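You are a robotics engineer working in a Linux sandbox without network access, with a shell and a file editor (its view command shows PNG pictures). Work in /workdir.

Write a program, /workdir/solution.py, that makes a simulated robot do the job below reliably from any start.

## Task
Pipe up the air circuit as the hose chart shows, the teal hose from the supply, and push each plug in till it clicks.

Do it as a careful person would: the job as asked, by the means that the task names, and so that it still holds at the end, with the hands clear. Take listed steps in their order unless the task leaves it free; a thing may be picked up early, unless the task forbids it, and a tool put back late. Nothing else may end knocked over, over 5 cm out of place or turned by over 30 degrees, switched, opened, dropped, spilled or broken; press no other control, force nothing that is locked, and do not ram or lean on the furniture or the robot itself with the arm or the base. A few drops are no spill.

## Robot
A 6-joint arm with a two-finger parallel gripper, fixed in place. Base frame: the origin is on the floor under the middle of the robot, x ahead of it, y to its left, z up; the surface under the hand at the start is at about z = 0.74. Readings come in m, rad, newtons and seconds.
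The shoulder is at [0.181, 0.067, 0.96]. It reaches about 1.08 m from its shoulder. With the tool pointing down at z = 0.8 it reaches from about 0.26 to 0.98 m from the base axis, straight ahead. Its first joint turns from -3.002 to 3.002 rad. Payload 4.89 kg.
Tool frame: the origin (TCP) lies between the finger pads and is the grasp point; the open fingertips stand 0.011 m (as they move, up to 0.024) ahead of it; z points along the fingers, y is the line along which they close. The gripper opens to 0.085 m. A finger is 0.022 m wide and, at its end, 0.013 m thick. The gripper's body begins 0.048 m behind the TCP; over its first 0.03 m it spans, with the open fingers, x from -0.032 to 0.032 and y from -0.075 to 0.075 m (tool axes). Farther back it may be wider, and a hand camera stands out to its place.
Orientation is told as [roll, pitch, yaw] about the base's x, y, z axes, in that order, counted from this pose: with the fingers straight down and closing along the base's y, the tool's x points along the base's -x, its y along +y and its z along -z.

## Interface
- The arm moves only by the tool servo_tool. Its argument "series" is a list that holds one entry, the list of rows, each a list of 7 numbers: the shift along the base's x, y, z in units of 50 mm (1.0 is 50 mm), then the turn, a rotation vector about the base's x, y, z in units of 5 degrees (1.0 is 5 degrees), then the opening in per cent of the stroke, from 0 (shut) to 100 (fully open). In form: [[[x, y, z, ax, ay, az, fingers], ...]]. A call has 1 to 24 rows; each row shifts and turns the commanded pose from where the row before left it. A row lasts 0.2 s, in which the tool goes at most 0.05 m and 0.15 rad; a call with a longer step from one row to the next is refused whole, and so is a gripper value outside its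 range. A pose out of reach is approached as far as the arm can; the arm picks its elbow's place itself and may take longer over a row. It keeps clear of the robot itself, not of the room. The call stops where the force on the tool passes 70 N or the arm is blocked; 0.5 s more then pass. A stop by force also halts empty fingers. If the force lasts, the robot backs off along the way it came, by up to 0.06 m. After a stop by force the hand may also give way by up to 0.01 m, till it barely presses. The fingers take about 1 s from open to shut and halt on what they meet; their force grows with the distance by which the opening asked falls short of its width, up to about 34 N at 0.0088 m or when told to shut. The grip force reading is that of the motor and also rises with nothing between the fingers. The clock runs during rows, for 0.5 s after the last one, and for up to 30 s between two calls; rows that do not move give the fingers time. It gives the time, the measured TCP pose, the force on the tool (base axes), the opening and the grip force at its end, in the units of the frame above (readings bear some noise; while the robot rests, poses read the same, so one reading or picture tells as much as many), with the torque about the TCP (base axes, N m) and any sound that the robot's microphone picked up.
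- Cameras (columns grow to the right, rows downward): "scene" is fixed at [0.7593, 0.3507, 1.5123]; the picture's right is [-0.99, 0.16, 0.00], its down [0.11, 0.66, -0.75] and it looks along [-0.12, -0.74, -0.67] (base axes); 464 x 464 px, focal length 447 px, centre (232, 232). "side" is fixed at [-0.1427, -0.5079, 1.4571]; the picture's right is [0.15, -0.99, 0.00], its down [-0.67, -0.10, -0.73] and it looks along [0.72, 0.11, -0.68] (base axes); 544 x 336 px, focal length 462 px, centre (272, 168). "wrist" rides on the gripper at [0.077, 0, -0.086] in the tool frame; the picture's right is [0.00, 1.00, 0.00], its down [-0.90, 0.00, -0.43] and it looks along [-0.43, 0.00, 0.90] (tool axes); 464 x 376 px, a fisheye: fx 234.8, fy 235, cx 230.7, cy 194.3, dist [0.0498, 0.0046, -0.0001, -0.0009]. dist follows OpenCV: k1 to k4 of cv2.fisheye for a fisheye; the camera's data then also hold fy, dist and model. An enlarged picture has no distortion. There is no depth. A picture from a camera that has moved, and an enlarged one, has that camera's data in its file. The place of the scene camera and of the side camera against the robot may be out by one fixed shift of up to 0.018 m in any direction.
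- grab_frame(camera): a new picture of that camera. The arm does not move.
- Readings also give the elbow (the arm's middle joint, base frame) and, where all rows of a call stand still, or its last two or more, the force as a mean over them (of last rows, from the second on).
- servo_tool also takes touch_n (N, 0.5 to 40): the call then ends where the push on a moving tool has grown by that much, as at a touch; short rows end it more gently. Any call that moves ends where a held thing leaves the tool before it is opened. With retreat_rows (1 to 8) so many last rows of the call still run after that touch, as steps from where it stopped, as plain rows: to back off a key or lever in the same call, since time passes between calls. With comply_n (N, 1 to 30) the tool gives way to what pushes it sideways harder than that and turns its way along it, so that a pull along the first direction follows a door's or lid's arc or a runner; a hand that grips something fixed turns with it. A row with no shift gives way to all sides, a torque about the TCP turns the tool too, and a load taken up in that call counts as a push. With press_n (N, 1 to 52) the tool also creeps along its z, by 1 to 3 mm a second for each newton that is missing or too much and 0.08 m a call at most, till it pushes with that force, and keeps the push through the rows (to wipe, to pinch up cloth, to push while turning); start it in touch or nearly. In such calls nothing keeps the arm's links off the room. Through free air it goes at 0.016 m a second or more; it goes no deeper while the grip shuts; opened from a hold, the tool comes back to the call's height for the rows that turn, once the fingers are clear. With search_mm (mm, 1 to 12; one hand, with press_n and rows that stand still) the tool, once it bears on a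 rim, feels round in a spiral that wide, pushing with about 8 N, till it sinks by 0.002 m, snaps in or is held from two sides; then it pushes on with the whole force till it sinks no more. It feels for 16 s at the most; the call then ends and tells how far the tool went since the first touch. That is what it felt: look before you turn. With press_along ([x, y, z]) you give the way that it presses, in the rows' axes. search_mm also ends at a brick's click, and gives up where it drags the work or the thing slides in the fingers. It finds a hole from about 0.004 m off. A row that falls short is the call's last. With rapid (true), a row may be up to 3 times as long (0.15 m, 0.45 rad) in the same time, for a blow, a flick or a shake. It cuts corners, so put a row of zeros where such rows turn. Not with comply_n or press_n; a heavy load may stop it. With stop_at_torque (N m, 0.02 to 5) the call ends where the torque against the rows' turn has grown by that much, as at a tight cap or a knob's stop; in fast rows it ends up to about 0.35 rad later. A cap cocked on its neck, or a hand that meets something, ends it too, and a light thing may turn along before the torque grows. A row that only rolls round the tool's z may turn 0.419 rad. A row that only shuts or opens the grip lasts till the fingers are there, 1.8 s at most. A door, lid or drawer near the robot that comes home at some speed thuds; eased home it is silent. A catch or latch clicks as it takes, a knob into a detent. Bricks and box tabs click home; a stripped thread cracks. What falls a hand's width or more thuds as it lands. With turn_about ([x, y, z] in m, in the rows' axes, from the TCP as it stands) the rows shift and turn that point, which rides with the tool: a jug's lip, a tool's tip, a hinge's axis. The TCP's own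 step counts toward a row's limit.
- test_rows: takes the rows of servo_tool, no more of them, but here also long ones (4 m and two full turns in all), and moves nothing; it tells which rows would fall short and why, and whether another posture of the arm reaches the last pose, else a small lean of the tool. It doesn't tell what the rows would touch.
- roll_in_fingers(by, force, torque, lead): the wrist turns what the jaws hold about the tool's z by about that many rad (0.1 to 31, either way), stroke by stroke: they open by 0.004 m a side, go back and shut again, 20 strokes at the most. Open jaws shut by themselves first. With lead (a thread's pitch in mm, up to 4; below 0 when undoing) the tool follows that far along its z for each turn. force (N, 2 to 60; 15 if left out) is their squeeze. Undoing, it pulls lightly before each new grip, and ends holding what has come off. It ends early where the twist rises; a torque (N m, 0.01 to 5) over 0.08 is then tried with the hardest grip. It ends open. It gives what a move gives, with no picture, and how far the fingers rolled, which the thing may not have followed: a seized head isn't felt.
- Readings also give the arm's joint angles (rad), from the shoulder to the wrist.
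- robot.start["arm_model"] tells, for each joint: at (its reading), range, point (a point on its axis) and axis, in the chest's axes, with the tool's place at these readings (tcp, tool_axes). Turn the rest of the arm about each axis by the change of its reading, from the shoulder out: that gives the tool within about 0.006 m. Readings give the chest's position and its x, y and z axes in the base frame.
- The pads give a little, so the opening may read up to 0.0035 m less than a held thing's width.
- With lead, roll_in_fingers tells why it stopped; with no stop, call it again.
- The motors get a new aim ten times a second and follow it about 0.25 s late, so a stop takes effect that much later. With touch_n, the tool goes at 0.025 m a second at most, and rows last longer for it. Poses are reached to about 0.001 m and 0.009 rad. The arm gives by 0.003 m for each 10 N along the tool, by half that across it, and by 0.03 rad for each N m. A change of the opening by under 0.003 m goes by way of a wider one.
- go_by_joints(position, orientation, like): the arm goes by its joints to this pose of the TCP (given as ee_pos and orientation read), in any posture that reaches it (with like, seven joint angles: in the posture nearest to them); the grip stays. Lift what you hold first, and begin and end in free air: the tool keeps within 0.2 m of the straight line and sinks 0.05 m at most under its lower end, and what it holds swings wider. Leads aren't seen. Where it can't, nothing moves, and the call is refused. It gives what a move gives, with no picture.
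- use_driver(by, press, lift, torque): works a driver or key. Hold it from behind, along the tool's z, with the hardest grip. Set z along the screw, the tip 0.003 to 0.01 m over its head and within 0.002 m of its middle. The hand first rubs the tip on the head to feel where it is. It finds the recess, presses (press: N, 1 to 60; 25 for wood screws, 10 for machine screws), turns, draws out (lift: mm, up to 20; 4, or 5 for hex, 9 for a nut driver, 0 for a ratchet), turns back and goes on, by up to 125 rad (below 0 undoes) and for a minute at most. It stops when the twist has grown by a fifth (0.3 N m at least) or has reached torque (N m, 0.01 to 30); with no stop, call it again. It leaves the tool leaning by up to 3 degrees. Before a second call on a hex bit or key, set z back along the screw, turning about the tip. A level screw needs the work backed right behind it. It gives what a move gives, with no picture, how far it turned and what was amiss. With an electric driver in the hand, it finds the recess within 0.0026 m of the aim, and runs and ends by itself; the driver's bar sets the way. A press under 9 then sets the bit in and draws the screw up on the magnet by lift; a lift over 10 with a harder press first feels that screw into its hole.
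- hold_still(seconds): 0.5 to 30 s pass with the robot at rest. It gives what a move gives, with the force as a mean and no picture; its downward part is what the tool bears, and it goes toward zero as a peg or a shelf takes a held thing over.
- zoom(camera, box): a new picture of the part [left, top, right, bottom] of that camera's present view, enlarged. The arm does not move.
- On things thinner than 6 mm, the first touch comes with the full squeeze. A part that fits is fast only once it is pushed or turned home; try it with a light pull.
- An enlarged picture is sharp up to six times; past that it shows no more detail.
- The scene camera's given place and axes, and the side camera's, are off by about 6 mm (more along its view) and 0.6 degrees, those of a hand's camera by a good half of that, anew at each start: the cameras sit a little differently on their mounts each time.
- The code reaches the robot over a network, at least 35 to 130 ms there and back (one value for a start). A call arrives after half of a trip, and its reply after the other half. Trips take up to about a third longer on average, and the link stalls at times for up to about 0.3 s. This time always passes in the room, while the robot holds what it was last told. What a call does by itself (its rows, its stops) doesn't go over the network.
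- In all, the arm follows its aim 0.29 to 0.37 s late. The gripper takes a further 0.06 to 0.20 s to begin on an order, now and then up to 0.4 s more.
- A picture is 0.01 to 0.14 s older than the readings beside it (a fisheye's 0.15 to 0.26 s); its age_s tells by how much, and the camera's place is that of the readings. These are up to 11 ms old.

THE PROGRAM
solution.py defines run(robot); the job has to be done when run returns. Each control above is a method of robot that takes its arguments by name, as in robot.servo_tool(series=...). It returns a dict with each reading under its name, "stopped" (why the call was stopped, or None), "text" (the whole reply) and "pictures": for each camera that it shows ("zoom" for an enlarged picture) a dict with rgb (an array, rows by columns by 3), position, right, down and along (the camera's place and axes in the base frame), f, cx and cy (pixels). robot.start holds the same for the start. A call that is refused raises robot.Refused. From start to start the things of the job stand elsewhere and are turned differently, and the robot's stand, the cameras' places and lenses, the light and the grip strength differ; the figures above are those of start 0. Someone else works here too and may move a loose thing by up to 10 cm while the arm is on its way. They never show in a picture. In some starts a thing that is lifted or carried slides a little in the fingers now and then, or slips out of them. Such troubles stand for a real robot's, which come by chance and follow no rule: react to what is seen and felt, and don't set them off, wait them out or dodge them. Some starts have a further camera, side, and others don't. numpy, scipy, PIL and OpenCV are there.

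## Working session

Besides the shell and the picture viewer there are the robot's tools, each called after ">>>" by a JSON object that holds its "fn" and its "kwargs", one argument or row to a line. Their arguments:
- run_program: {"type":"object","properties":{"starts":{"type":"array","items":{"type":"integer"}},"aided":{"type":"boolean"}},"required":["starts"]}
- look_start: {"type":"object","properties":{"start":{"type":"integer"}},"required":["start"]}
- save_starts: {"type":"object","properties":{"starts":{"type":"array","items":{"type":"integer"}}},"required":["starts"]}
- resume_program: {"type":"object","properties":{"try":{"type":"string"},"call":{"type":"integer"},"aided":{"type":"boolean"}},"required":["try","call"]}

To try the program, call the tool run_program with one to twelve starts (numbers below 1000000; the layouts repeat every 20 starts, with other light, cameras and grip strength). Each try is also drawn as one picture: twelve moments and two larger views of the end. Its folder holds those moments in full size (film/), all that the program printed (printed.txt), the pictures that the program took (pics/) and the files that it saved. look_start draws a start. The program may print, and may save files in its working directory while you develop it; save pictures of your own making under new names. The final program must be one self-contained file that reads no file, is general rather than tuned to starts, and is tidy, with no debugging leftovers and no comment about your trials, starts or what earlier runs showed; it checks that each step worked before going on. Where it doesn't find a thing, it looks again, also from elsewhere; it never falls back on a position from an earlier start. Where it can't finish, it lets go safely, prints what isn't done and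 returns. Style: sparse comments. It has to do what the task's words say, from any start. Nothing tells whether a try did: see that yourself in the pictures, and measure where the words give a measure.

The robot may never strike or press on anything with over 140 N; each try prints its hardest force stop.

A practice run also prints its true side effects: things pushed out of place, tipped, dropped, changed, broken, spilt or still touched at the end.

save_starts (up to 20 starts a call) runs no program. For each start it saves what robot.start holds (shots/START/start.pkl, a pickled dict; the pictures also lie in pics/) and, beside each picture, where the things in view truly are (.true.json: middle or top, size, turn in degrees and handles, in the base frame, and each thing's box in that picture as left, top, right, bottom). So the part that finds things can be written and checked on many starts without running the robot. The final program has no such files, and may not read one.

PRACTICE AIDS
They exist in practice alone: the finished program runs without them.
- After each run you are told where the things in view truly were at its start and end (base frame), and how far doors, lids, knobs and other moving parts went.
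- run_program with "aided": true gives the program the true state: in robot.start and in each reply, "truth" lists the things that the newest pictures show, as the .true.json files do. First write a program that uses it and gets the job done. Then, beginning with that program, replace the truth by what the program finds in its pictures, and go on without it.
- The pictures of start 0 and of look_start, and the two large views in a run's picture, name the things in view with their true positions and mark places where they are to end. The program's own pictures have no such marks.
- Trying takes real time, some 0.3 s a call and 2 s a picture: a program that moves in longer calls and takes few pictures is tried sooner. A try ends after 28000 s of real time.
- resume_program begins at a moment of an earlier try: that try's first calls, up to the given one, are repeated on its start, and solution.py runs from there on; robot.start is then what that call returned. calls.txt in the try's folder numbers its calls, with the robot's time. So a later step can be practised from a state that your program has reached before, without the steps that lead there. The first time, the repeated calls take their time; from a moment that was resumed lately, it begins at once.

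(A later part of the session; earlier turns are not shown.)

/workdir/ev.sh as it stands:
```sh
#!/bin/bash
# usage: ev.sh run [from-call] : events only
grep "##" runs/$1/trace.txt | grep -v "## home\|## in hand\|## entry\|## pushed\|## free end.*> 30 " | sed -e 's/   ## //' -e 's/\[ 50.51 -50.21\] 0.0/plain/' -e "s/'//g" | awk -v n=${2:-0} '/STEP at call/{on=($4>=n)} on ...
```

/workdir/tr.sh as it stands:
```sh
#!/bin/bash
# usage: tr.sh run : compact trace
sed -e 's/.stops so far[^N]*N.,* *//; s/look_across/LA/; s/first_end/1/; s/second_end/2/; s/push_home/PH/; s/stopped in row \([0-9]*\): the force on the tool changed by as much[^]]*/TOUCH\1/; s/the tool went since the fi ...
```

```bash
cd /workdir; for r in 025_start40 025_start41 025_start59; do echo == $r; ./ev.sh $r 0 200 | grep -v "^rated\|^way in\|^onward\|^locate\|^scan\|^take\|^hangs\|^chose\|^off aim" | sed -e 's/free end \(None\|<[^>]*>\)/free/' | cut -c1-150; done
```

```text
== 025_start40
STEP at call 18 []
first OUT -75.06 -95.13
STEP at call 43 [OUT]
free <y [ 82.7 -49.4 -13. ] [-0.02 -0.24 -0.97] s1.33> 3.71 [1.57 1.23 1.03] True
lead <- [ 86.6 -40.7 29.8] [-0.19 -0.19 -0.96] s0.00> <held [ 5.3 21.9] t68.0 s0.00> [-0.98 0.04 0.19] [52.7 -1.71 43.24] [ 0. 0. -0.0435]
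pinch 0.93 0.0005
STEP at call 64 [OUT]
free <y [ 99.1 -51.1 -12.6] [ 0.08 -0.24 -0.97] s1.29> 4.31 [1.07 1.29 1.4 ] True
free <y [ 99.1 -51.1 -12.6] [ 0.08 -0.24 -0.97] s1.29> 4.76 [1.07 1.29 1.4 ] True
regrip 0.0235 42 55.88 <held [ 6.2 29. ] t40.0 s0.00>
second PUSH 0.0227 -55.06 24
PRINT Setback: the fingers do not hold a plug
STEP at call 87 [OUT]
free <y [ 59.5 -54. -13.8] [-0.25 -0.27 -0.93] s1.40> 1.85 [1.43 1.02 1.54] True
free <y [ 59.5 -54. -13.8] [-0.25 -0.27 -0.93] s1.40> 1.92 [1.44 1.02 1.54] True
regrip 0.0225 42 10.19 <held [-2.1 19.3] t32.0 s0.00>
PRINT Setback: the fingers met something on their way in
STEP at call 104 [OUT]
free <y [ 60.6 -52.9 -14. ] [-0.23 -0.26 -0.94] s1.31> 2.03 [1.49 1.29 1. ] True
free <y [111.7 -92.5 -14.9] [ 0.97 -0.17 -0.19] s0.85> 13.62 [0.9 0.77 0.83] True
lead <- [ 86.6 -31.1 62.6] [-0.29 -0.27 -0.92] s0.00> <held [ 5.3 21.9] t68.0 s0.00> [-0.69 0.72 -0. ] [56.73 11.91 43.41] [ 0. 0. -0.0435]
pinch 0.93 -0.0005
STEP at call 122 [OUT]
free <y [ 65.4 -41.1 -16.4] [-0.3 -0.22 -0.93] s1.24> 3.57 [1.26 1.03 1.34] True
free <y [ 65.4 -41.1 -16.4] [-0.3 -0.22 -0.93] s1.24> 3.53 [1.26 1.03 1.34] True
regrip 0.0252 42 -23.25 <held [-2.1 19.3] t32.0 s0.00>
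second PUSH 0.018 -85.06 15
STEP at call 147 [OUT, PUSH]
search <y [-414.6 -87.4 -65. ] [0.09 1. 0. ] s1.36 m> <y [-474.3 -81.3 -64.5] [ 0.09 0.99 -0.12] s1.33 m>
stage 0.0156 <y [-474.3 -81.3 -64.5] [ 0.09 0.99 -0.12] s1.33 m> <y [-474.3 -81.3 -64.5] [ 0.09 0.99 -0.12] s1.33 m> <held [ 2.6 21.9] t68.0 s0.00> [-
PRINT Setback: the move was cut short (out of reach)
STEP at call 169 [OUT, PUSH]
search <y [-414.7 -90.9 -65. ] [0.21 0.98 0. ] s1.31 m> <y [-475.1 -79. -65. ] [0.14 0.99 0. ] s1.34 m>
stage 0.0144 <y [-475.1 -79. -65. ] [0.14 0.99 0. ] s1.34 m> <y [-475.1 -79. -65. ] [0.14 0.99 0. ] s1.34 m> <held [-10.1 22.4] t105.0 s0.00> [-422.1 
PRINT Setback: the fingers met something on their way in
STEP at call 187 [OUT, PUSH]
search <y [-475. -79.4 -66. ] [ 0.15 0.98 -0.15] s1.37 m> <y [-413.2 -91.4 -65. ] [0.26 0.97 0. ] s1.34 m>
stage 0.0213 <y [-413.2 -91.4 -65. ] [0.26 0.97 0. ] s1.34 m> <y [-413.2 -91.4 -65. ] [0.26 0.97 0. ] s1.34 m> <held [ 1. 19.] t80.0 s0.00> [-390.1 16
STEP at call 212 [OUT, PUSH]
search <y [-512.1 32.8 -65. ] [-0.26 0.97 0. ] s1.43 m> <y [-389.1 21.1 -65. ] [0.35 0.94 0. ] s1.32 m>
stage 0.0221 <y [-512.1 32.8 -65. ] [-0.26 0.97 0. ] s1.43 m> <y [-512.1 32.8 -65. ] [-0.26 0.97 0. ] s1.43 m> <held [-10.1 22.4] t105.0 s0.00> [-516.
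STEP at call 236 [OUT, PUSH]
first A 74.94 98.53
STEP at call 264 [OUT, PUSH, A]
free <y [-14.4 49.8 -16.1] [-0.02 -0.21 -0.98] s1.50> 1.76 [1.31 1.51 1.59] True
lead <- [-14.1 56.9 17.2] [ 0.05 -0.19 -0.98] s0.00> <held [ 5.3 21.9] t68.0 s0.00> [-0.97 -0.23 0. ] [29.22 61.49 46.47] [-0. 0. -0.0735]
pinch 0.92 0.0005
STEP at call 286 [OUT, PUSH, A]
free <y [-16.9 68.7 -42.6] [ 0.01 -0.13 -0.99] s1.28> 4.87 [1.32 1.37 1.04] True
regrip 0.019 42 8.78 <held [ 6.2 29. ] t40.0 s0.00>
second IN 0.0198 84.94 20
STEP at call 313 [OUT, PUSH, A, IN]
search <y [ 395.4 -120.5 -65. ] [0.63 0.78 0. ] s1.32 m> <y [347.7 -83.2 -65. ] [0.59 0.81 0. ] s1.28 m>
stage 0.0117 <y [347.7 -83.2 -65. ] [0.59 0.81 0. ] s1.28 m> <y [347.7 -83.2 -65. ] [0.59 0.81 0. ] s1.28 m> <held [-0.1 17.2] t91.0 s0.00> [335.83 10
STEP at call 332 [OUT, PUSH, A, IN]
first B -75.06 -93.66
STEP at call 359 [OUT, PUSH, A, IN, B]
free <y [-30.4 47.2 -15.7] [-0.07 -0.21 -0.98] s1.43> 3.94 [1.19 1.32 1.65] True
lead <- [-27.3 56.4 27.2] [-0.09 -0.18 -0.98] s0.00> <held [ 5.3 21.9] t68.0 s0.00> [-0.9 0.43 -0. ] [-50.49 45.4 46.11] [-0. 0. -0.0735]
pinch 1.0 0.0
STEP at call 379 [OUT, PUSH, A, IN, B]
free <y [-36.5 68.5 -39.2] [-0.04 -0.11 -0.99] s1.32> 5.61 [1.29 0.91 1.3 1.37] True
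regrip 0.022 42 -11.3 <held [ 0.4 29. ] t40.0 s0.00>
second PULL 0.0199 -125.06 24
STEP at call 409 [OUT, PUSH, A, IN, B, PULL]
first AIR -15.06 -90.95
STEP at call 433 [OUT, PUSH, A, IN, B, PULL, AIR]
free <t [202.9 20.5 -45.7] [-0.11 -0.01 -0.99] s1.33> 9.31 [1.48 1.42 0.84] True
free <t [187.5 24.2 -39.9] [-0.72 0.13 -0.68] s0.86> 10.08 [0.48 1.45 0.41] True
lead <- [208.3 20.2 -12.3] [-0.25 0.05 -0.97] s0.00> <held [ 5.3 21.9] t68.0 s0.00> [-0.52 0.84 0.18] [-71.36 72.02 76.59] [-0. 0. -0.0735]
pinch 0.86 0.0
STEP at call 455 [OUT, PUSH, A, IN, B, PULL, AIR]
free <t [203.6 25.1 -45.8] [-0.1 0.03 -0.99] s1.21> 19.74 [1.44 1.23 0.73] True
free <t [203.6 25.1 -45.7] [-0.1 0.02 -0.99] s1.21> 19.25 [1.44 1.23 0.74] True
free <t [185.7 30.3 -38.3] [-0.78 0.23 -0.59] s0.74> 21.07 [1.25 0.47 0.25] True
regrip 0.0113 42 28.2 <held [ 4.3 28.3] t48.0 s0.00>
second P 0.0133 -5.06 18
STEP at call 483 [OUT, PUSH, A, IN, B, PULL, AIR, P]
PRINT All hoses are plugged in as the chart shows.
== 025_start41
STEP at call 17 []
first OUT -64.82 -91.85
STEP at call 43 [OUT]
free <y [ 85.1 -47.8 -13. ] [-0.04 -0.22 -0.97] s1.53> 1.97 [1.52 1.4 1.6 ] True
lead <- [ 86.4 -40.2 20.2] [-0.07 -0.23 -0.97] s0.00> <held [ 5.3 21.9] t68.0 s0.00> [ 0.96 -0.3 0. ] [-57.06 43.12 43.3 ] [-0. -0. -0.0435]
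pinch 0.94 -0.0005
STEP at call 65 [OUT]
free <y [ 73.3 -42. -16. ] [-0.09 -0.16 -0.98] s1.32> 2.54 [1.29 1.44 1.15] True
free <y [ 73.3 -42. -16. ] [-0.1 -0.16 -0.98] s1.32> 2.61 [1.29 1.43 1.15] True
free <y [ 61.2 -34.6 -10.2] [-0.55 0.09 -0.83] s0.84> 2.47 [0.71 1.11 0.57] True
regrip 0.0237 42 -15.43 <held [ 6.2 29. ] t40.0 s0.00>
second PUSH 0.022 -94.82 18
STEP at call 94 [OUT, PUSH]
first A 75.18 93.43
STEP at call 117 [OUT, PUSH, A]
free <y [-17.1 47.5 -16.8] [ 0. -0.19 -0.98] s1.57> 2.03 [1.56 1.62 1.52] True
lead <- [-20.6 57.5 35.9] [ 0.15 -0.22 -0.96] s0.00> <held [ 5.3 21.9] t68.0 s0.00> [ 0.83 0.56 -0. ] [37.78 49.55 47.37] [-0. 0. -0.0735]
pinch 0.97 -0.0005
STEP at call 137 [OUT, PUSH, A]
free <y [-20.4 68.3 -40.1] [-0.04 -0.13 -0.99] s1.42> 2.4 [1.52 1.29 1.39] True
free <y [-20.4 68.3 -40.1] [-0.04 -0.13 -0.99] s1.42> 2.33 [1.52 1.29 1.39] True
free <y [ -9.5 62.9 -32.7] [ 0.71 -0.48 -0.52] s0.87> 5.62 [1.4 0.41 0.58] True
regrip 0.0183 40 32.17 <held [ 6.2 29. ] t40.0 s0.00>
second IN 0.0198 145.18 24
STEP at call 166 [OUT, PUSH, A, IN]
first B -84.82 -91.32
STEP at call 192 [OUT, PUSH, A, IN, B]
free <y [-42.9 48.3 -16.3] [ 0.02 -0.22 -0.97] s1.58> 1.83 [1.5 1.58 1.62] True
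lead <- [-42.6 58.2 26.5] [-0.08 -0.23 -0.97] s0.00> <held [ 5.3 21.9] t68.0 s0.00> [-0.9 -0.41 0.17] [58.14 14.44 46.68] [ 0. 0. -0.0435]
pinch 0.97 0.0
STEP at call 211 [OUT, PUSH, A, IN, B]
PRINT Setback: the free end of the hose cannot be reached
STEP at call 221 [OUT, PUSH, A, IN, B]
PRINT The plug at B is not home.
search <y [-90.4 85.8 -65. ] [-0.42 -0.91 0. ] s1.30 m> <y [-21.3 60.3 -35.2] [-0.29 -0.94 0.19] s1.32 m> <t [149.3 141.1 -65. ] [0.21 0.98 0. ] s1.36
PRINT Setback: the hose is out of reach
STEP at call 244 [OUT, PUSH, A, IN]
search <y [-90.1 85.5 -65. ] [-0.45 -0.89 0. ] s1.20 m> <y [-21.7 60.3 -35.5] [-0.34 -0.93 0.15] s1.23 m> <t [149.1 141.2 -65. ] [0.18 0.98 0. ] s1.29
search <y [-20.9 60.6 -34.6] [-0.26 -0.94 0.2 ] s1.29 m> <y [-90.5 86.2 -65. ] [-0.41 -0.91 0. ] s1.34 m>
stage 0.0162 <y [-20.9 60.6 -34.6] [-0.26 -0.94 0.2 ] s1.29 m> <- [ 1.3 127.5 -56.2] [ 0.35 0.9 -0.26] s0.00> <held [ 5.3 21.9] t68.0 s0.00> [-285.08 
pinch 0.95 0.0
STEP at call 271 [OUT, PUSH, A, IN]
first B -54.82 89.08
STEP at call 303 [OUT, PUSH, A, IN, B]
free <y [-71.9 -45.4 -16.1] [ 0.2 0.06 -0.98] s1.49> 1.89 [1.56 1.61 1.11] True
free <y [-69.8 -33.9 -10.8] [ 0.3 0.57 -0.76] s0.93> 2.28 [0.62 1.42 0.57] True
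regrip 0.0209 42 -31.6 <held [-0.1 20.3] t48.0 s0.00>
PRINT Setback: the fingers met something on their way in
STEP at call 318 [OUT, PUSH, A, IN, B]
free <y [-69.2 -46.8 -15.5] [ 0.12 0.13 -0.98] s1.52> 2.38 [1.54 1.61 1.29] True
regrip 0.021 42 -121.09 <held [-1.5 19.8] t40.0 s0.00>
second PULL 0.024 -84.82 11
STEP at call 347 [OUT, PUSH, A, IN, B, PULL]
first AIR 5.18 -93.42
STEP at call 370 [OUT, PUSH, A, IN, B, PULL, AIR]
free <t [207.6 1.5 -46.6] [ 0.02 0.02 -1. ] s1.48> 5.36 [1.61 1.18 1.51] True
lead <- [208. 0.7 -12.7] [-0.14 0.1 -0.98] s0.00> <held [ 5.3 21.9] t68.0 s0.00> [-0.13 0.98 0.12] [ 24.41 -45.78 77.56] [ 0. -0. -0.0735]
pinch 0.85 0.0
STEP at call 391 [OUT, PUSH, A, IN, B, PULL, AIR]
free <t [200. 5.8 -46.1] [-0.08 0.02 -1. ] s1.20> 7.88 [1.32 1.23 0.9 ] True
free <t [200. 5.8 -46.1] [-0.08 0.02 -1. ] s1.20> 8.24 [1.32 1.23 0.9 ] True
free <t [200.7 19.5 -40.6] [-0.04 0.61 -0.79] s0.91> 8.53 [1.23 0.34 0.86] True
regrip 0.0078 40 30.28 <held [ 0.4 29. ] t40.0 s0.00>
second P 0.011 -4.82 20
STEP at call 419 [OUT, PUSH, A, IN, B, PULL, AIR, P]
PRINT All hoses are plugged in as the chart shows.
== 025_start59
STEP at call 18 []
first PUSH 45.19 91.78
STEP at call 42 [PUSH]
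free <y [-54.1 -61.2 -13.4] [ 0.14 -0.19 -0.97] s1.48> 2.08 [1.72 1.47 1. ] True
lead <- [-61.4 -53.8 29.3] [ 0.24 -0.09 -0.97] s0.00> <held [ 5.3 21.9] t68.0 s0.00> [ 0.36 0.93 -0. ] [ -28.94 -157.06 43.61] [ 0. -0. -0.0735]
pinch 0.99 0.0005
STEP at call 62 [PUSH]
free <y [ -52.6 -106. -17. ] [ 0.24 -0.44 -0.86] s1.15> 3.86 [1.08 0.81 1.4 ] True
free <y [ -53.9 -107.2 -17.5] [ 0.2 -0.47 -0.86] s1.14> 4.33 [1.11 0.71 1.4 ] True
lead <- [-65.8 -83. 29.8] [-0.34 0.35 0.87] s0.00> <held [ 1. 20.5] t120.0 s0.00> [ 0.72 0.7 -0. ] [30.54 38.42 44.49] [-0. 0. -0.0435]
pinch 0.88 0.0005
STEP at call 83 [PUSH]
free <y [-44.1 -45.8 -16.3] [ 0.26 -0.06 -0.96] s1.50> 1.78 [1.56 1.56 1.27] True
free <y [-44.1 -45.8 -16.3] [ 0.26 -0.06 -0.96] s1.50> 1.8 [1.56 1.56 1.27] True
regrip 0.0231 42 -2.24 <held [-1.5 19.8] t40.0 s0.00>
second OUT 0.0217 95.19 22
PRINT Setback: the move was cut short (stopped in row 18: the held thing left the tool)
STEP at call 102 [PUSH]
free <y [-87.9 -67.6 -12.7] [-0.03 -0.16 -0.99] s1.44> 2.07 [1.3 1.52 1.43] True
free <y [-87.9 -67.7 -12.8] [-0.03 -0.16 -0.99] s1.44> 2.1 [1.3 1.52 1.43] True
lead <- [-88.3 -59.8 40.5] [ 0.06 -0.08 -1. ] s0.00> <held [ 5.3 21.9] t68.0 s0.00> [-0.6 0.79 -0.1 ] [40.37 33.35 43.4 ] [-0. 0. -0.0435]
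pinch 0.98 0.001
STEP at call 121 [PUSH]
free <y [-45.9 -45.5 -16.2] [ 0.24 -0.06 -0.97] s1.47> 2.61 [1.48 1.52 1.35] True
free <y [-49.5 -27.6 -11.6] [-0.02 0.82 -0.57] s0.96> 4.33 [1.18 0.61 0.92] True
free <y [-45.9 -45.5 -16.2] [ 0.24 -0.06 -0.97] s1.47> 2.64 [1.48 1.52 1.34] True
free <y [-49.4 -27.6 -11.6] [-0.02 0.82 -0.57] s0.96> 4.38 [1.18 0.62 0.92] True
regrip 0.0313 42 -91.33 <held [-2.1 19.3] t32.0 s0.00>
second OUT 0.019 25.19 25
STEP at call 148 [PUSH, OUT]
first A 45.19 89.17
STEP at call 169 [PUSH, OUT, A]
free <y [-51.8 47.3 -16.3] [ 0.01 -0.08 -1. ] s1.49> 3.04 [1.6 1.48 1.31] True
lead <- [-53.3 50.4 17.4] [ 0.16 -0.12 -0.98] s0.00> <held [ 5.3 21.9] t68.0 s0.00> [ 0.6 0.8 -0. ] [56.1 43.46 47.23] [-0. 0. -0.0735]
pinch 0.98 0.0
STEP at call 190 [PUSH, OUT, A]
free <y [-47.6 69.7 -44.8] [ 0.13 0.07 -0.99] s1.13> 4.35 [1.22 1.09 1.04] True
free <y [-47.6 69.7 -44.8] [ 0.13 0.07 -0.99] s1.13> 4.14 [1.22 1.09 1.04] True
regrip 0.0147 42 1.45 <held [ 4.3 28.3] t48.0 s0.00>
second IN 0.0183 85.19 22
STEP at call 219 [PUSH, OUT, A, IN]
first PULL -94.81 -97.05
STEP at call 244 [PUSH, OUT, A, IN, PULL]
free <y [-104.5 -38. -15.9] [ 0.06 -0.22 -0.97] s1.43> 3.32 [1.12 1.54 1.47] True
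lead <- [-105.9 -30.6 17.2] [0.03 0.19 0.98] s0.00> <held [-0.1 16.2] t91.0 s0.00> [-0.99 0.16 -0. ] [-42.91 39.17 46.22] [-0. 0. -0.0435]
pinch 0.97 0.001
STEP at call 266 [PUSH, OUT, A, IN, PULL]
free <y [-120.5 -40.7 -16.3] [-0.08 -0.24 -0.97] s1.42> 1.93 [1.46 1.42 1.33] True
free <y [-120.5 -40.7 -16.3] [-0.08 -0.24 -0.97] s1.42> 2.12 [1.46 1.42 1.33] True
free <y [-129.1 -28.3 -12. ] [-0.6 0.45 -0.66] s0.90> 4.43 [0.51 0.93 1.06] True
regrip 0.0253 42 -71.41 <held [ 6.2 29. ] t40.0 s0.00>
second B 0.0255 -14.81 14
STEP at call 293 [PUSH, OUT, A, IN, PULL, B]
first AIR -44.81 -93.74
STEP at call 316 [PUSH, OUT, A, IN, PULL, B, AIR]
free <t [171.7 30.8 -15.5] [-0.12 -0.22 -0.97] s1.40> 4.33 [1.58 1.04 1.4 ] True
lead <- [176.1 37.6 17.5] [-0.16 -0.16 -0.97] s0.00> <held [ 5.3 21.9] t68.0 s0.00> [-0.7 0.72 -0. ] [-44. 62.99 45.64] [-0. 0. -0.0735]
pinch 0.84 0.0
STEP at call 334 [PUSH, OUT, A, IN, PULL, B, AIR]
free <t [184.4 31.2 -35.5] [-0.17 -0.16 -0.97] s1.08> 11.16 [0.61 0.88 1.51] True
free <t [184.4 31.2 -35.5] [-0.17 -0.16 -0.97] s1.08> 11.77 [0.62 0.88 1.51] True
regrip 0.0224 42 107.09 <held [ 8.8 28.3] t48.0 s0.00>
second P 0.0227 -4.81 24
STEP at call 363 [PUSH, OUT, A, IN, PULL, B, AIR, P]
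PRINT All hoses are plugged in as the chart shows.
```

```bash
cd /workdir; ./tr.sh 025_start41 | awk '$1>=199 && $1<=213 || /STEP at call 2[12]1/' | cut -c1-170; ./ev.sh 025_start40 147 250 | head -32; echo; ./ev.sh 023_start20 0 150 | grep "^STEP\|^stage\|^rated\|^chose" | head -40
```

```text
199   picture 42 2/free_end/LA
200 t579.4 2/lead_out/pinch/face p[0.5437,-0.2182,1.0105] o[0.632,-0.368,2.362] F[0.01,0.18,-0.26] w0.0164  
201 t585.1 2/lead_out/pinch/face/travel p[0.3976,-0.3503,1.0057] o[-0.314,-0.991,1.517] F[0.5,1.0,0.0] w0.0164  
202 t587.4 2/lead_out/pinch/face/travel p[0.411,-0.3196,0.8772] o[-0.317,-0.989,1.52] F[0.09,0.02,0.03] w0.0164  
203   picture 43 2/lead_out/pinch
204 t589.1 2/lead_out/pinch/reach_in p[0.4218,-0.2932,0.8606] o[-0.318,-0.991,1.522] F[-1.0,0.2,-0.6] w0.0164  
205 t590.9 2/lead_out/pinch/reach_in p[0.4261,-0.2826,0.8544] o[-0.318,-0.991,1.521] F[-0.7,-0.1,-0.3] w0.0164 ['t5'] 
206 t592.6 2/lead_out/pinch p[0.426,-0.2826,0.8544] o[-0.318,-0.99,1.512] F[0.07,0.0,0.18] w0.0051  
207 t597.3 2/lead_out p[0.4269,-0.2821,0.9011] o[-0.318,-0.99,1.512] F[0.5,-0.7,-0.5] w0.0051 ['t4'] 
208 t602.0 2/lead_out p[0.4575,-0.2307,0.9012] o[-0.312,-0.988,0.791] F[-1.0,-0.5,-1.0] w0.0051 ['t5'] 
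209 t604.9 2/lead_out p[0.4579,-0.2311,0.8578] o[-0.314,-0.988,0.793] F[-1.5,-0.4,-0.5] w0.0051 ['t3'] 
210 t606.6 2/lead_out/back_off p[0.4579,-0.2311,0.8579] o[-0.314,-0.988,0.793] F[-0.24,-0.08,0.15] w0.0240  
211 t608.5 2/lead_out/back_off p[0.4258,-0.2611,0.8796] o[-0.314,-0.988,0.793] F[0.3,0.5,-0.1] w0.0240  
   ## STEP at call 211 ['OUT','PUSH','A','IN','B']
212 t613.6 2/free_end/LA/travel p[0.3133,-0.3736,1.032] o[-0.206,-0.78,0.669] F[0.7,1.3,0.6] w0.0240  ['heard: pop,thud']
213 t615.7 2/free_end/LA p[0.3127,-0.3736,1.0317] o[-0.208,-0.78,0.669] F[0.05,-0.03,0.14] w0.0854  
   ## STEP at call 221 ['OUT','PUSH','A','IN','B']
STEP at call 147 [OUT, PUSH]
rated <y [-414.1 -88.3 -65. ] [0.08 1. 0. ] s1.11 m> plain -1.0
rated <y [-473.8 -81.1 -65. ] [0.08 1. 0. ] s1.13 m> plain -1.0
rated <y [ 395.6 -119.6 -65. ] [0.59 0.81 0. ] s1.11 m> plain -1.0
rated <y [348.2 -82.6 -65. ] [0.6 0.8 0. ] s1.10 m> plain -1.0
search <y [-414.6 -87.4 -65. ] [0.09 1. 0. ] s1.36 m> <y [-474.3 -81.3 -64.5] [ 0.09 0.99 -0.12] s1.33 m>
stage 0.0156 <y [-474.3 -81.3 -64.5] [ 0.09 0.99 -0.12] s1.33 m> <y [-474.3 -81.3 -64.5] [ 0.09 0.99 -0.12] s1.33 m> <held [ 2.6 21.9] t68.0 s0.00> [-474.68 -7.72 -45.13]
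take <y [-474.3 -81.3 -64.5] [ 0.09 0.99 -0.12] s1.33 m> <y [-473.8 -81.1 -65. ] [0.1 0.99 0. ] s1.38> 1.36
way in [ 0.92 0. -0.39]
PRINT Setback: the move was cut short (out of reach)
STEP at call 169 [OUT, PUSH]
scan <y [-474.6 -77.7 -65. ] [0.13 0.99 0. ] s1.20 m> <y [-413.7 -89.1 -65. ] [0.17 0.99 0. ] s1.19 m>
rated <y [-474.6 -77.7 -65. ] [0.13 0.99 0. ] s1.20 m> plain -1.0
rated <y [-413.7 -89.1 -65. ] [0.17 0.99 0. ] s1.19 m> plain -1.0
rated <y [ 395.6 -119.6 -65. ] [0.59 0.81 0. ] s1.11 m> plain -1.0
rated <y [348.2 -82.6 -65. ] [0.6 0.8 0. ] s1.10 m> plain -1.0
search <y [-414.7 -90.9 -65. ] [0.21 0.98 0. ] s1.31 m> <y [-475.1 -79. -65. ] [0.14 0.99 0. ] s1.34 m>
stage 0.0144 <y [-475.1 -79. -65. ] [0.14 0.99 0. ] s1.34 m> <y [-475.1 -79. -65. ] [0.14 0.99 0. ] s1.34 m> <held [-10.1 22.4] t105.0 s0.00> [-422.1 35.71 -45.47]
take <y [-475.1 -79. -65. ] [0.14 0.99 0. ] s1.34 m> <y [-474.7 -79.2 -65.7] [ 0.15 0.98 -0.13] s1.33> 1.26
way in [-0. 0. -1.]
PRINT Setback: the fingers met something on their way in
STEP at call 187 [OUT, PUSH]
scan <y [-474.9 -78.5 -65. ] [0.13 0.99 0. ] s1.20 m> <y [-414.1 -90. -65. ] [0.18 0.98 0. ] s1.19 m>
rated <y [-474.9 -78.5 -65. ] [0.13 0.99 0. ] s1.20 m> plain -1.0
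rated <y [-414.1 -90. -65. ] [0.18 0.98 0. ] s1.19 m> plain -1.0
rated <y [ 395.6 -119.6 -65. ] [0.59 0.81 0. ] s1.11 m> plain -1.0
rated <y [348.2 -82.6 -65. ] [0.6 0.8 0. ] s1.10 m> plain -1.0
search <y [-475. -79.4 -66. ] [ 0.15 0.98 -0.15] s1.37 m> <y [-413.2 -91.4 -65. ] [0.26 0.97 0. ] s1.34 m>
stage 0.0213 <y [-413.2 -91.4 -65. ] [0.26 0.97 0. ] s1.34 m> <y [-413.2 -91.4 -65. ] [0.26 0.97 0. ] s1.34 m> <held [ 1. 19.] t80.0 s0.00> [-390.1 16.13 -45.95]
take <y [-413.2 -91.4 -65. ] [0.26 0.97 0. ] s1.34 m> <y [-413.3 -91.3 -65. ] [0.21 0.98 0. ] s1.36> 1.4
way in [ 0.82 0. -0.57]
STEP at call 212 [OUT, PUSH]

STEP at call 18 []
rated <y [-473.7 -80.1 -65. ] [0.08 1. 0. ] s1.20 m> plain -1.0
rated <y [-414. -87.6 -65. ] [0.07 1. 0. ] s1.21 m> plain -1.0
rated <y [-270. 82.5 -65. ] [0.37 0.93 0. ] s1.15 m> plain 0.018
rated <y [-324.9 107.2 -65. ] [0.35 0.94 0. ] s1.16 m> plain 0.0199
rated <y [348.2 -82.6 -65. ] [0.59 0.81 0. ] s1.13 m> plain -1.0
rated <y [ 395.8 -119.7 -65. ] [0.62 0.78 0. ] s1.20 m> plain -1.0
rated <y [-324.8 107.9 -65. ] [0.42 0.91 0. ] s1.33 m> plain 0.0146
chose 0.0146 <y [-324.8 107.9 -65. ] [0.42 0.91 0. ] s1.33 m> <held [-5.4 19.8] t40.0 s0.00> -90.0
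STEP at call 43 [PUSH]
STEP at call 68 [PUSH, OUT]
rated <y [-473.7 -80.1 -65. ] [0.08 1. 0. ] s1.20 m> plain -1.0
rated <y [-414. -87.6 -65. ] [0.07 1. 0. ] s1.21 m> plain -1.0
rated <y [348.2 -82.6 -65. ] [0.59 0.81 0. ] s1.13 m> plain -1.0
rated <y [ 395.8 -119.7 -65. ] [0.62 0.78 0. ] s1.20 m> plain -1.0
stage 0.015 <y [-414.4 -87.1 -66.3] [ 0.12 0.98 -0.13] s1.38 m> <y [-414.4 -87.1 -66.3] [ 0.12 0.98 -0.13] s1.38 m> <held [-0.7 21.9] t68.0 s0.00> [-4
STEP at call 90 [PUSH, OUT]
rated <y [-406.9 2.1 -65. ] [-0.17 0.99 0. ] s1.30 m> [ 68.85 -70.12] 0.41 0.0302
rated <y [-516.6 -35.9 -65. ] [-0.63 0.78 0. ] s1.33 m> [ 70.03 -53.77] 0.31 0.0306
rated <y [348.2 -82.6 -65. ] [0.59 0.81 0. ] s1.13 m> plain -1.0
rated <y [ 395.8 -119.7 -65. ] [0.62 0.78 0. ] s1.20 m> plain -1.0
rated <y [-516.2 -37.1 -65.9] [-0.66 0.71 -0.23] s1.43 m> [ 72.27 -54.82] 0.36 0.0178
chose 0.0178 <y [-516.2 -37.1 -65.9] [-0.66 0.71 -0.23] s1.43 m> <held [-5.8 20.3] t48.0 s0.00> -111.63
STEP at call 117 [PUSH, OUT, A]
STEP at call 145 [PUSH, OUT, A, IN]
rated <y [348.2 -82.6 -65. ] [0.59 0.81 0. ] s1.13 m> plain -1.0
rated <y [ 395.8 -119.7 -65. ] [0.62 0.78 0. ] s1.20 m> plain -1.0
stage 0.0117 <y [347.5 -82.9 -65. ] [0.61 0.79 0. ] s1.32 m> <y [347.5 -82.9 -65. ] [0.61 0.79 0. ] s1.32 m> <held [-0.1 17.2] t91.0 s0.00> [371.46 10
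STEP at call 165 [PUSH, OUT, A, IN]
rated <y [372.3 108.6 -65. ] [0.56 0.83 0. ] s1.14 m> [ 70.06 -66.4 ] 0.4 0.0215
rated <y [455.8 14.1 -65. ] [0.94 0.34 0. ] s1.20 m> [ 72.02 -56.1 ] 0.34 0.0144
rated <y [372.1 108.6 -65. ] [0.59 0.8 0. ] s1.34 m> [ 71.26 -69.86] 0.46 0.0204
chose 0.0204 <y [372.1 108.6 -65. ] [0.59 0.8 0. ] s1.34 m> <held [ 2.6 21.9] t68.0 s0.00> -90.0
STEP at call 193 [PUSH, OUT, A, IN, PULL]
STEP at call 219 [PUSH, OUT, A, IN, PULL, B]
rated <t [174.9 131. -65. ] [0.33 0.94 0. ] s1.16 m> [ 71.15 -77.81] 1 0.0053
rated <t [231.2 109.9 -65. ] [0.34 0.94 0. ] s1.16 m> [ 8.89 -30.2 ] 1 -1.0
rated <t [175.3 131.3 -65. ] [0.35 0.94 0. ] s1.27 m> [ 71.08 -80.19] 1 0.0002
chose 0.0002 <t [175.3 131.3 -65. ] [0.35 0.94 0. ] s1.27 m> <held [ 2.6 21.9] t68.0 s0.00> -90.0
STEP at call 241 [PUSH, OUT, A, IN, PULL, B, AIR]
```

```bash
cd /workdir; ./tr.sh 025_start40 | awk '$1>=157 && $1<=170 || $1>=181 && $1<=187' | cut -c1-290;  ./ev.sh 025_start40 212 250 | head -14; grep -c "out of reach" runs/02[345]*/trace.txt | grep -v ":0"
```

```text
157 t479.9 1/move_hose/take/face/travel p[0.4009,-0.7539,0.8377] o[-0.075,0.15,-1.391] F[-0.1,0.0,-0.3] w0.0238  
158 t482.5 1/move_hose/take/face/travel p[0.3818,-0.7549,0.8112] o[0.005,0.26,-0.883] F[-0.2,0.03,0.03] w0.0238  
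159   picture 36 1/move_hose/take
160 t484.6 1/move_hose/take/reach_in/travel p[0.361,-0.7283,0.7915] o[0.005,0.382,-0.888] F[-0.6,0.6,0.6] w0.0238  
161 t485.9 1/move_hose/take/reach_in p[0.372,-0.7406,0.775] o[0.005,0.384,-0.888] F[-0.6,0.7,0.4] w0.0238  
162 t487.4 1/move_hose/take/reach_in p[0.37,-0.7426,0.7743] o[0.005,0.382,-0.889] F[-0.01,-0.22,0.11] w0.0238  
163 t488.9 1/move_hose/take/reach_in p[0.3746,-0.749,0.7662] o[-0.002,0.387,-0.892] F[-0.2,-0.1,0.5] w0.0238 ['t5'] 
164 t490.7 1/move_hose/take/close_on p[0.3748,-0.749,0.7665] o[0.0,0.387,-0.892] F[0.12,0.42,1.87] w0.0149  
165 t496.6 1/move_hose p[0.3754,-0.7478,0.8858] o[-0.002,0.386,-0.892] F[-0.3,-0.3,0.5] w0.0149 ['t8'] ['out of reach,approached as far as the arm can: row 13 (row 13: joint 3 at its end (1 is at the shoulder); short by 0.011 m and 0.']
166 t498.5 let_go/put_back/lay_down/travel p[0.3726,-0.7484,0.8136] o[0.0,0.389,-0.892] F[1.1,-0.1,-0.5] w0.0149  
167 t501.5 let_go/put_back/lay_down p[0.3734,-0.7485,0.7749] o[-0.002,0.388,-0.892] F[-0.5,0.4,-0.3] w0.0149 ['t3'] 
168 t503.1 let_go/back_off p[0.3734,-0.7485,0.7749] o[-0.002,0.388,-0.892] F[0.09,-0.06,0.29] w0.0245  
169 t504.9 let_go/back_off p[0.3848,-0.7422,0.8225] o[-0.002,0.388,-0.892] F[1.0,-0.2,-0.1] w0.0245  
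170 t509.0 1/loose_plugs/scan/travel p[0.4354,-0.6826,1.1219] o[-0.066,0.271,0.501] F[-0.5,-0.4,0.2] w0.0245  
181 t551.1 1/move_hose/take/face/travel p[0.3477,-0.7191,0.809] o[-0.002,-0.258,-0.932] F[0.04,0.02,-0.41] w0.0239  
182   picture 41 1/move_hose/take
183 t553.2 1/move_hose/take/reach_in p[0.3511,-0.7226,0.7736] o[0.002,-0.389,-0.943] F[0.1,0.4,0.3] w0.0235  
184 t554.6 1/move_hose/take/reach_in p[0.3531,-0.7225,0.7735] o[0.002,-0.391,-0.943] F[0.13,0.23,-0.04] w0.0239  
185 t556.2 1/move_hose/take/reach_in p[0.3549,-0.7252,0.7663] o[-0.001,-0.398,-0.932] F[0.2,-0.4,0.7] w0.0235 ['t5'] ["TOUCH4]
186 t557.5 1/move_hose/take/reach_in p[0.3549,-0.7251,0.7662] o[-0.002,-0.396,-0.932] F[-0.2,0.3,0.5] w0.0235 ['t5'] ["TOUCH3]
187 t559.5 let_go/back_off p[0.3432,-0.7101,0.8123] o[0.002,-0.394,-0.934] F[0.0,0.7,-0.1] w0.0240  
STEP at call 212 [OUT, PUSH]
scan <y [-512.3 33.9 -65. ] [-0.27 0.96 0. ] s1.25 m> <y [-388.4 22.5 -65. ] [0.29 0.96 0. ] s1.17 m>
rated <y [-512.3 33.9 -65. ] [-0.27 0.96 0. ] s1.25 m> [ 71.14 -56.02] 0.33 0.038
rated <y [-388.4 22.5 -65. ] [0.29 0.96 0. ] s1.17 m> [ 72.4 -70.87] 0.46 0.0215
rated <y [ 395.6 -119.6 -65. ] [0.59 0.81 0. ] s1.11 m> plain -1.0
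rated <y [348.2 -82.6 -65. ] [0.6 0.8 0. ] s1.10 m> plain -1.0
search <y [-512.1 32.8 -65. ] [-0.26 0.97 0. ] s1.43 m> <y [-389.1 21.1 -65. ] [0.35 0.94 0. ] s1.32 m>
stage 0.0221 <y [-512.1 32.8 -65. ] [-0.26 0.97 0. ] s1.43 m> <y [-512.1 32.8 -65. ] [-0.26 0.97 0. ] s1.43 m> <held [-10.1 22.4] t105.0 s0.00> [-516.78 52.93 -45.47]
take <y [-512.1 32.8 -65. ] [-0.26 0.97 0. ] s1.43 m> <y [-512. 32.6 -65. ] [-0.24 0.97 0. ] s1.43> 1.16
way in [-0. 0. -1.]
STEP at call 236 [OUT, PUSH]
scan <y [-513.7 40.2 -65. ] [-0.33 0.94 0. ] s1.23 m> <y [-399. 54.6 -65. ] [0.16 0.99 0. ] s1.19 m>
rated <y [-513.7 40.2 -65. ] [-0.33 0.94 0. ] s1.23 m> [ 67.52 -64.81] 0.33 0.0376
rated <y [-399. 54.6 -65. ] [0.16 0.99 0. ] s1.19 m> [ 70.81 -59.1 ] 0.35 0.04
runs/024_start26/trace.txt:2
runs/025_start40/trace.txt:2
runs/025_start41/trace.txt:1
```

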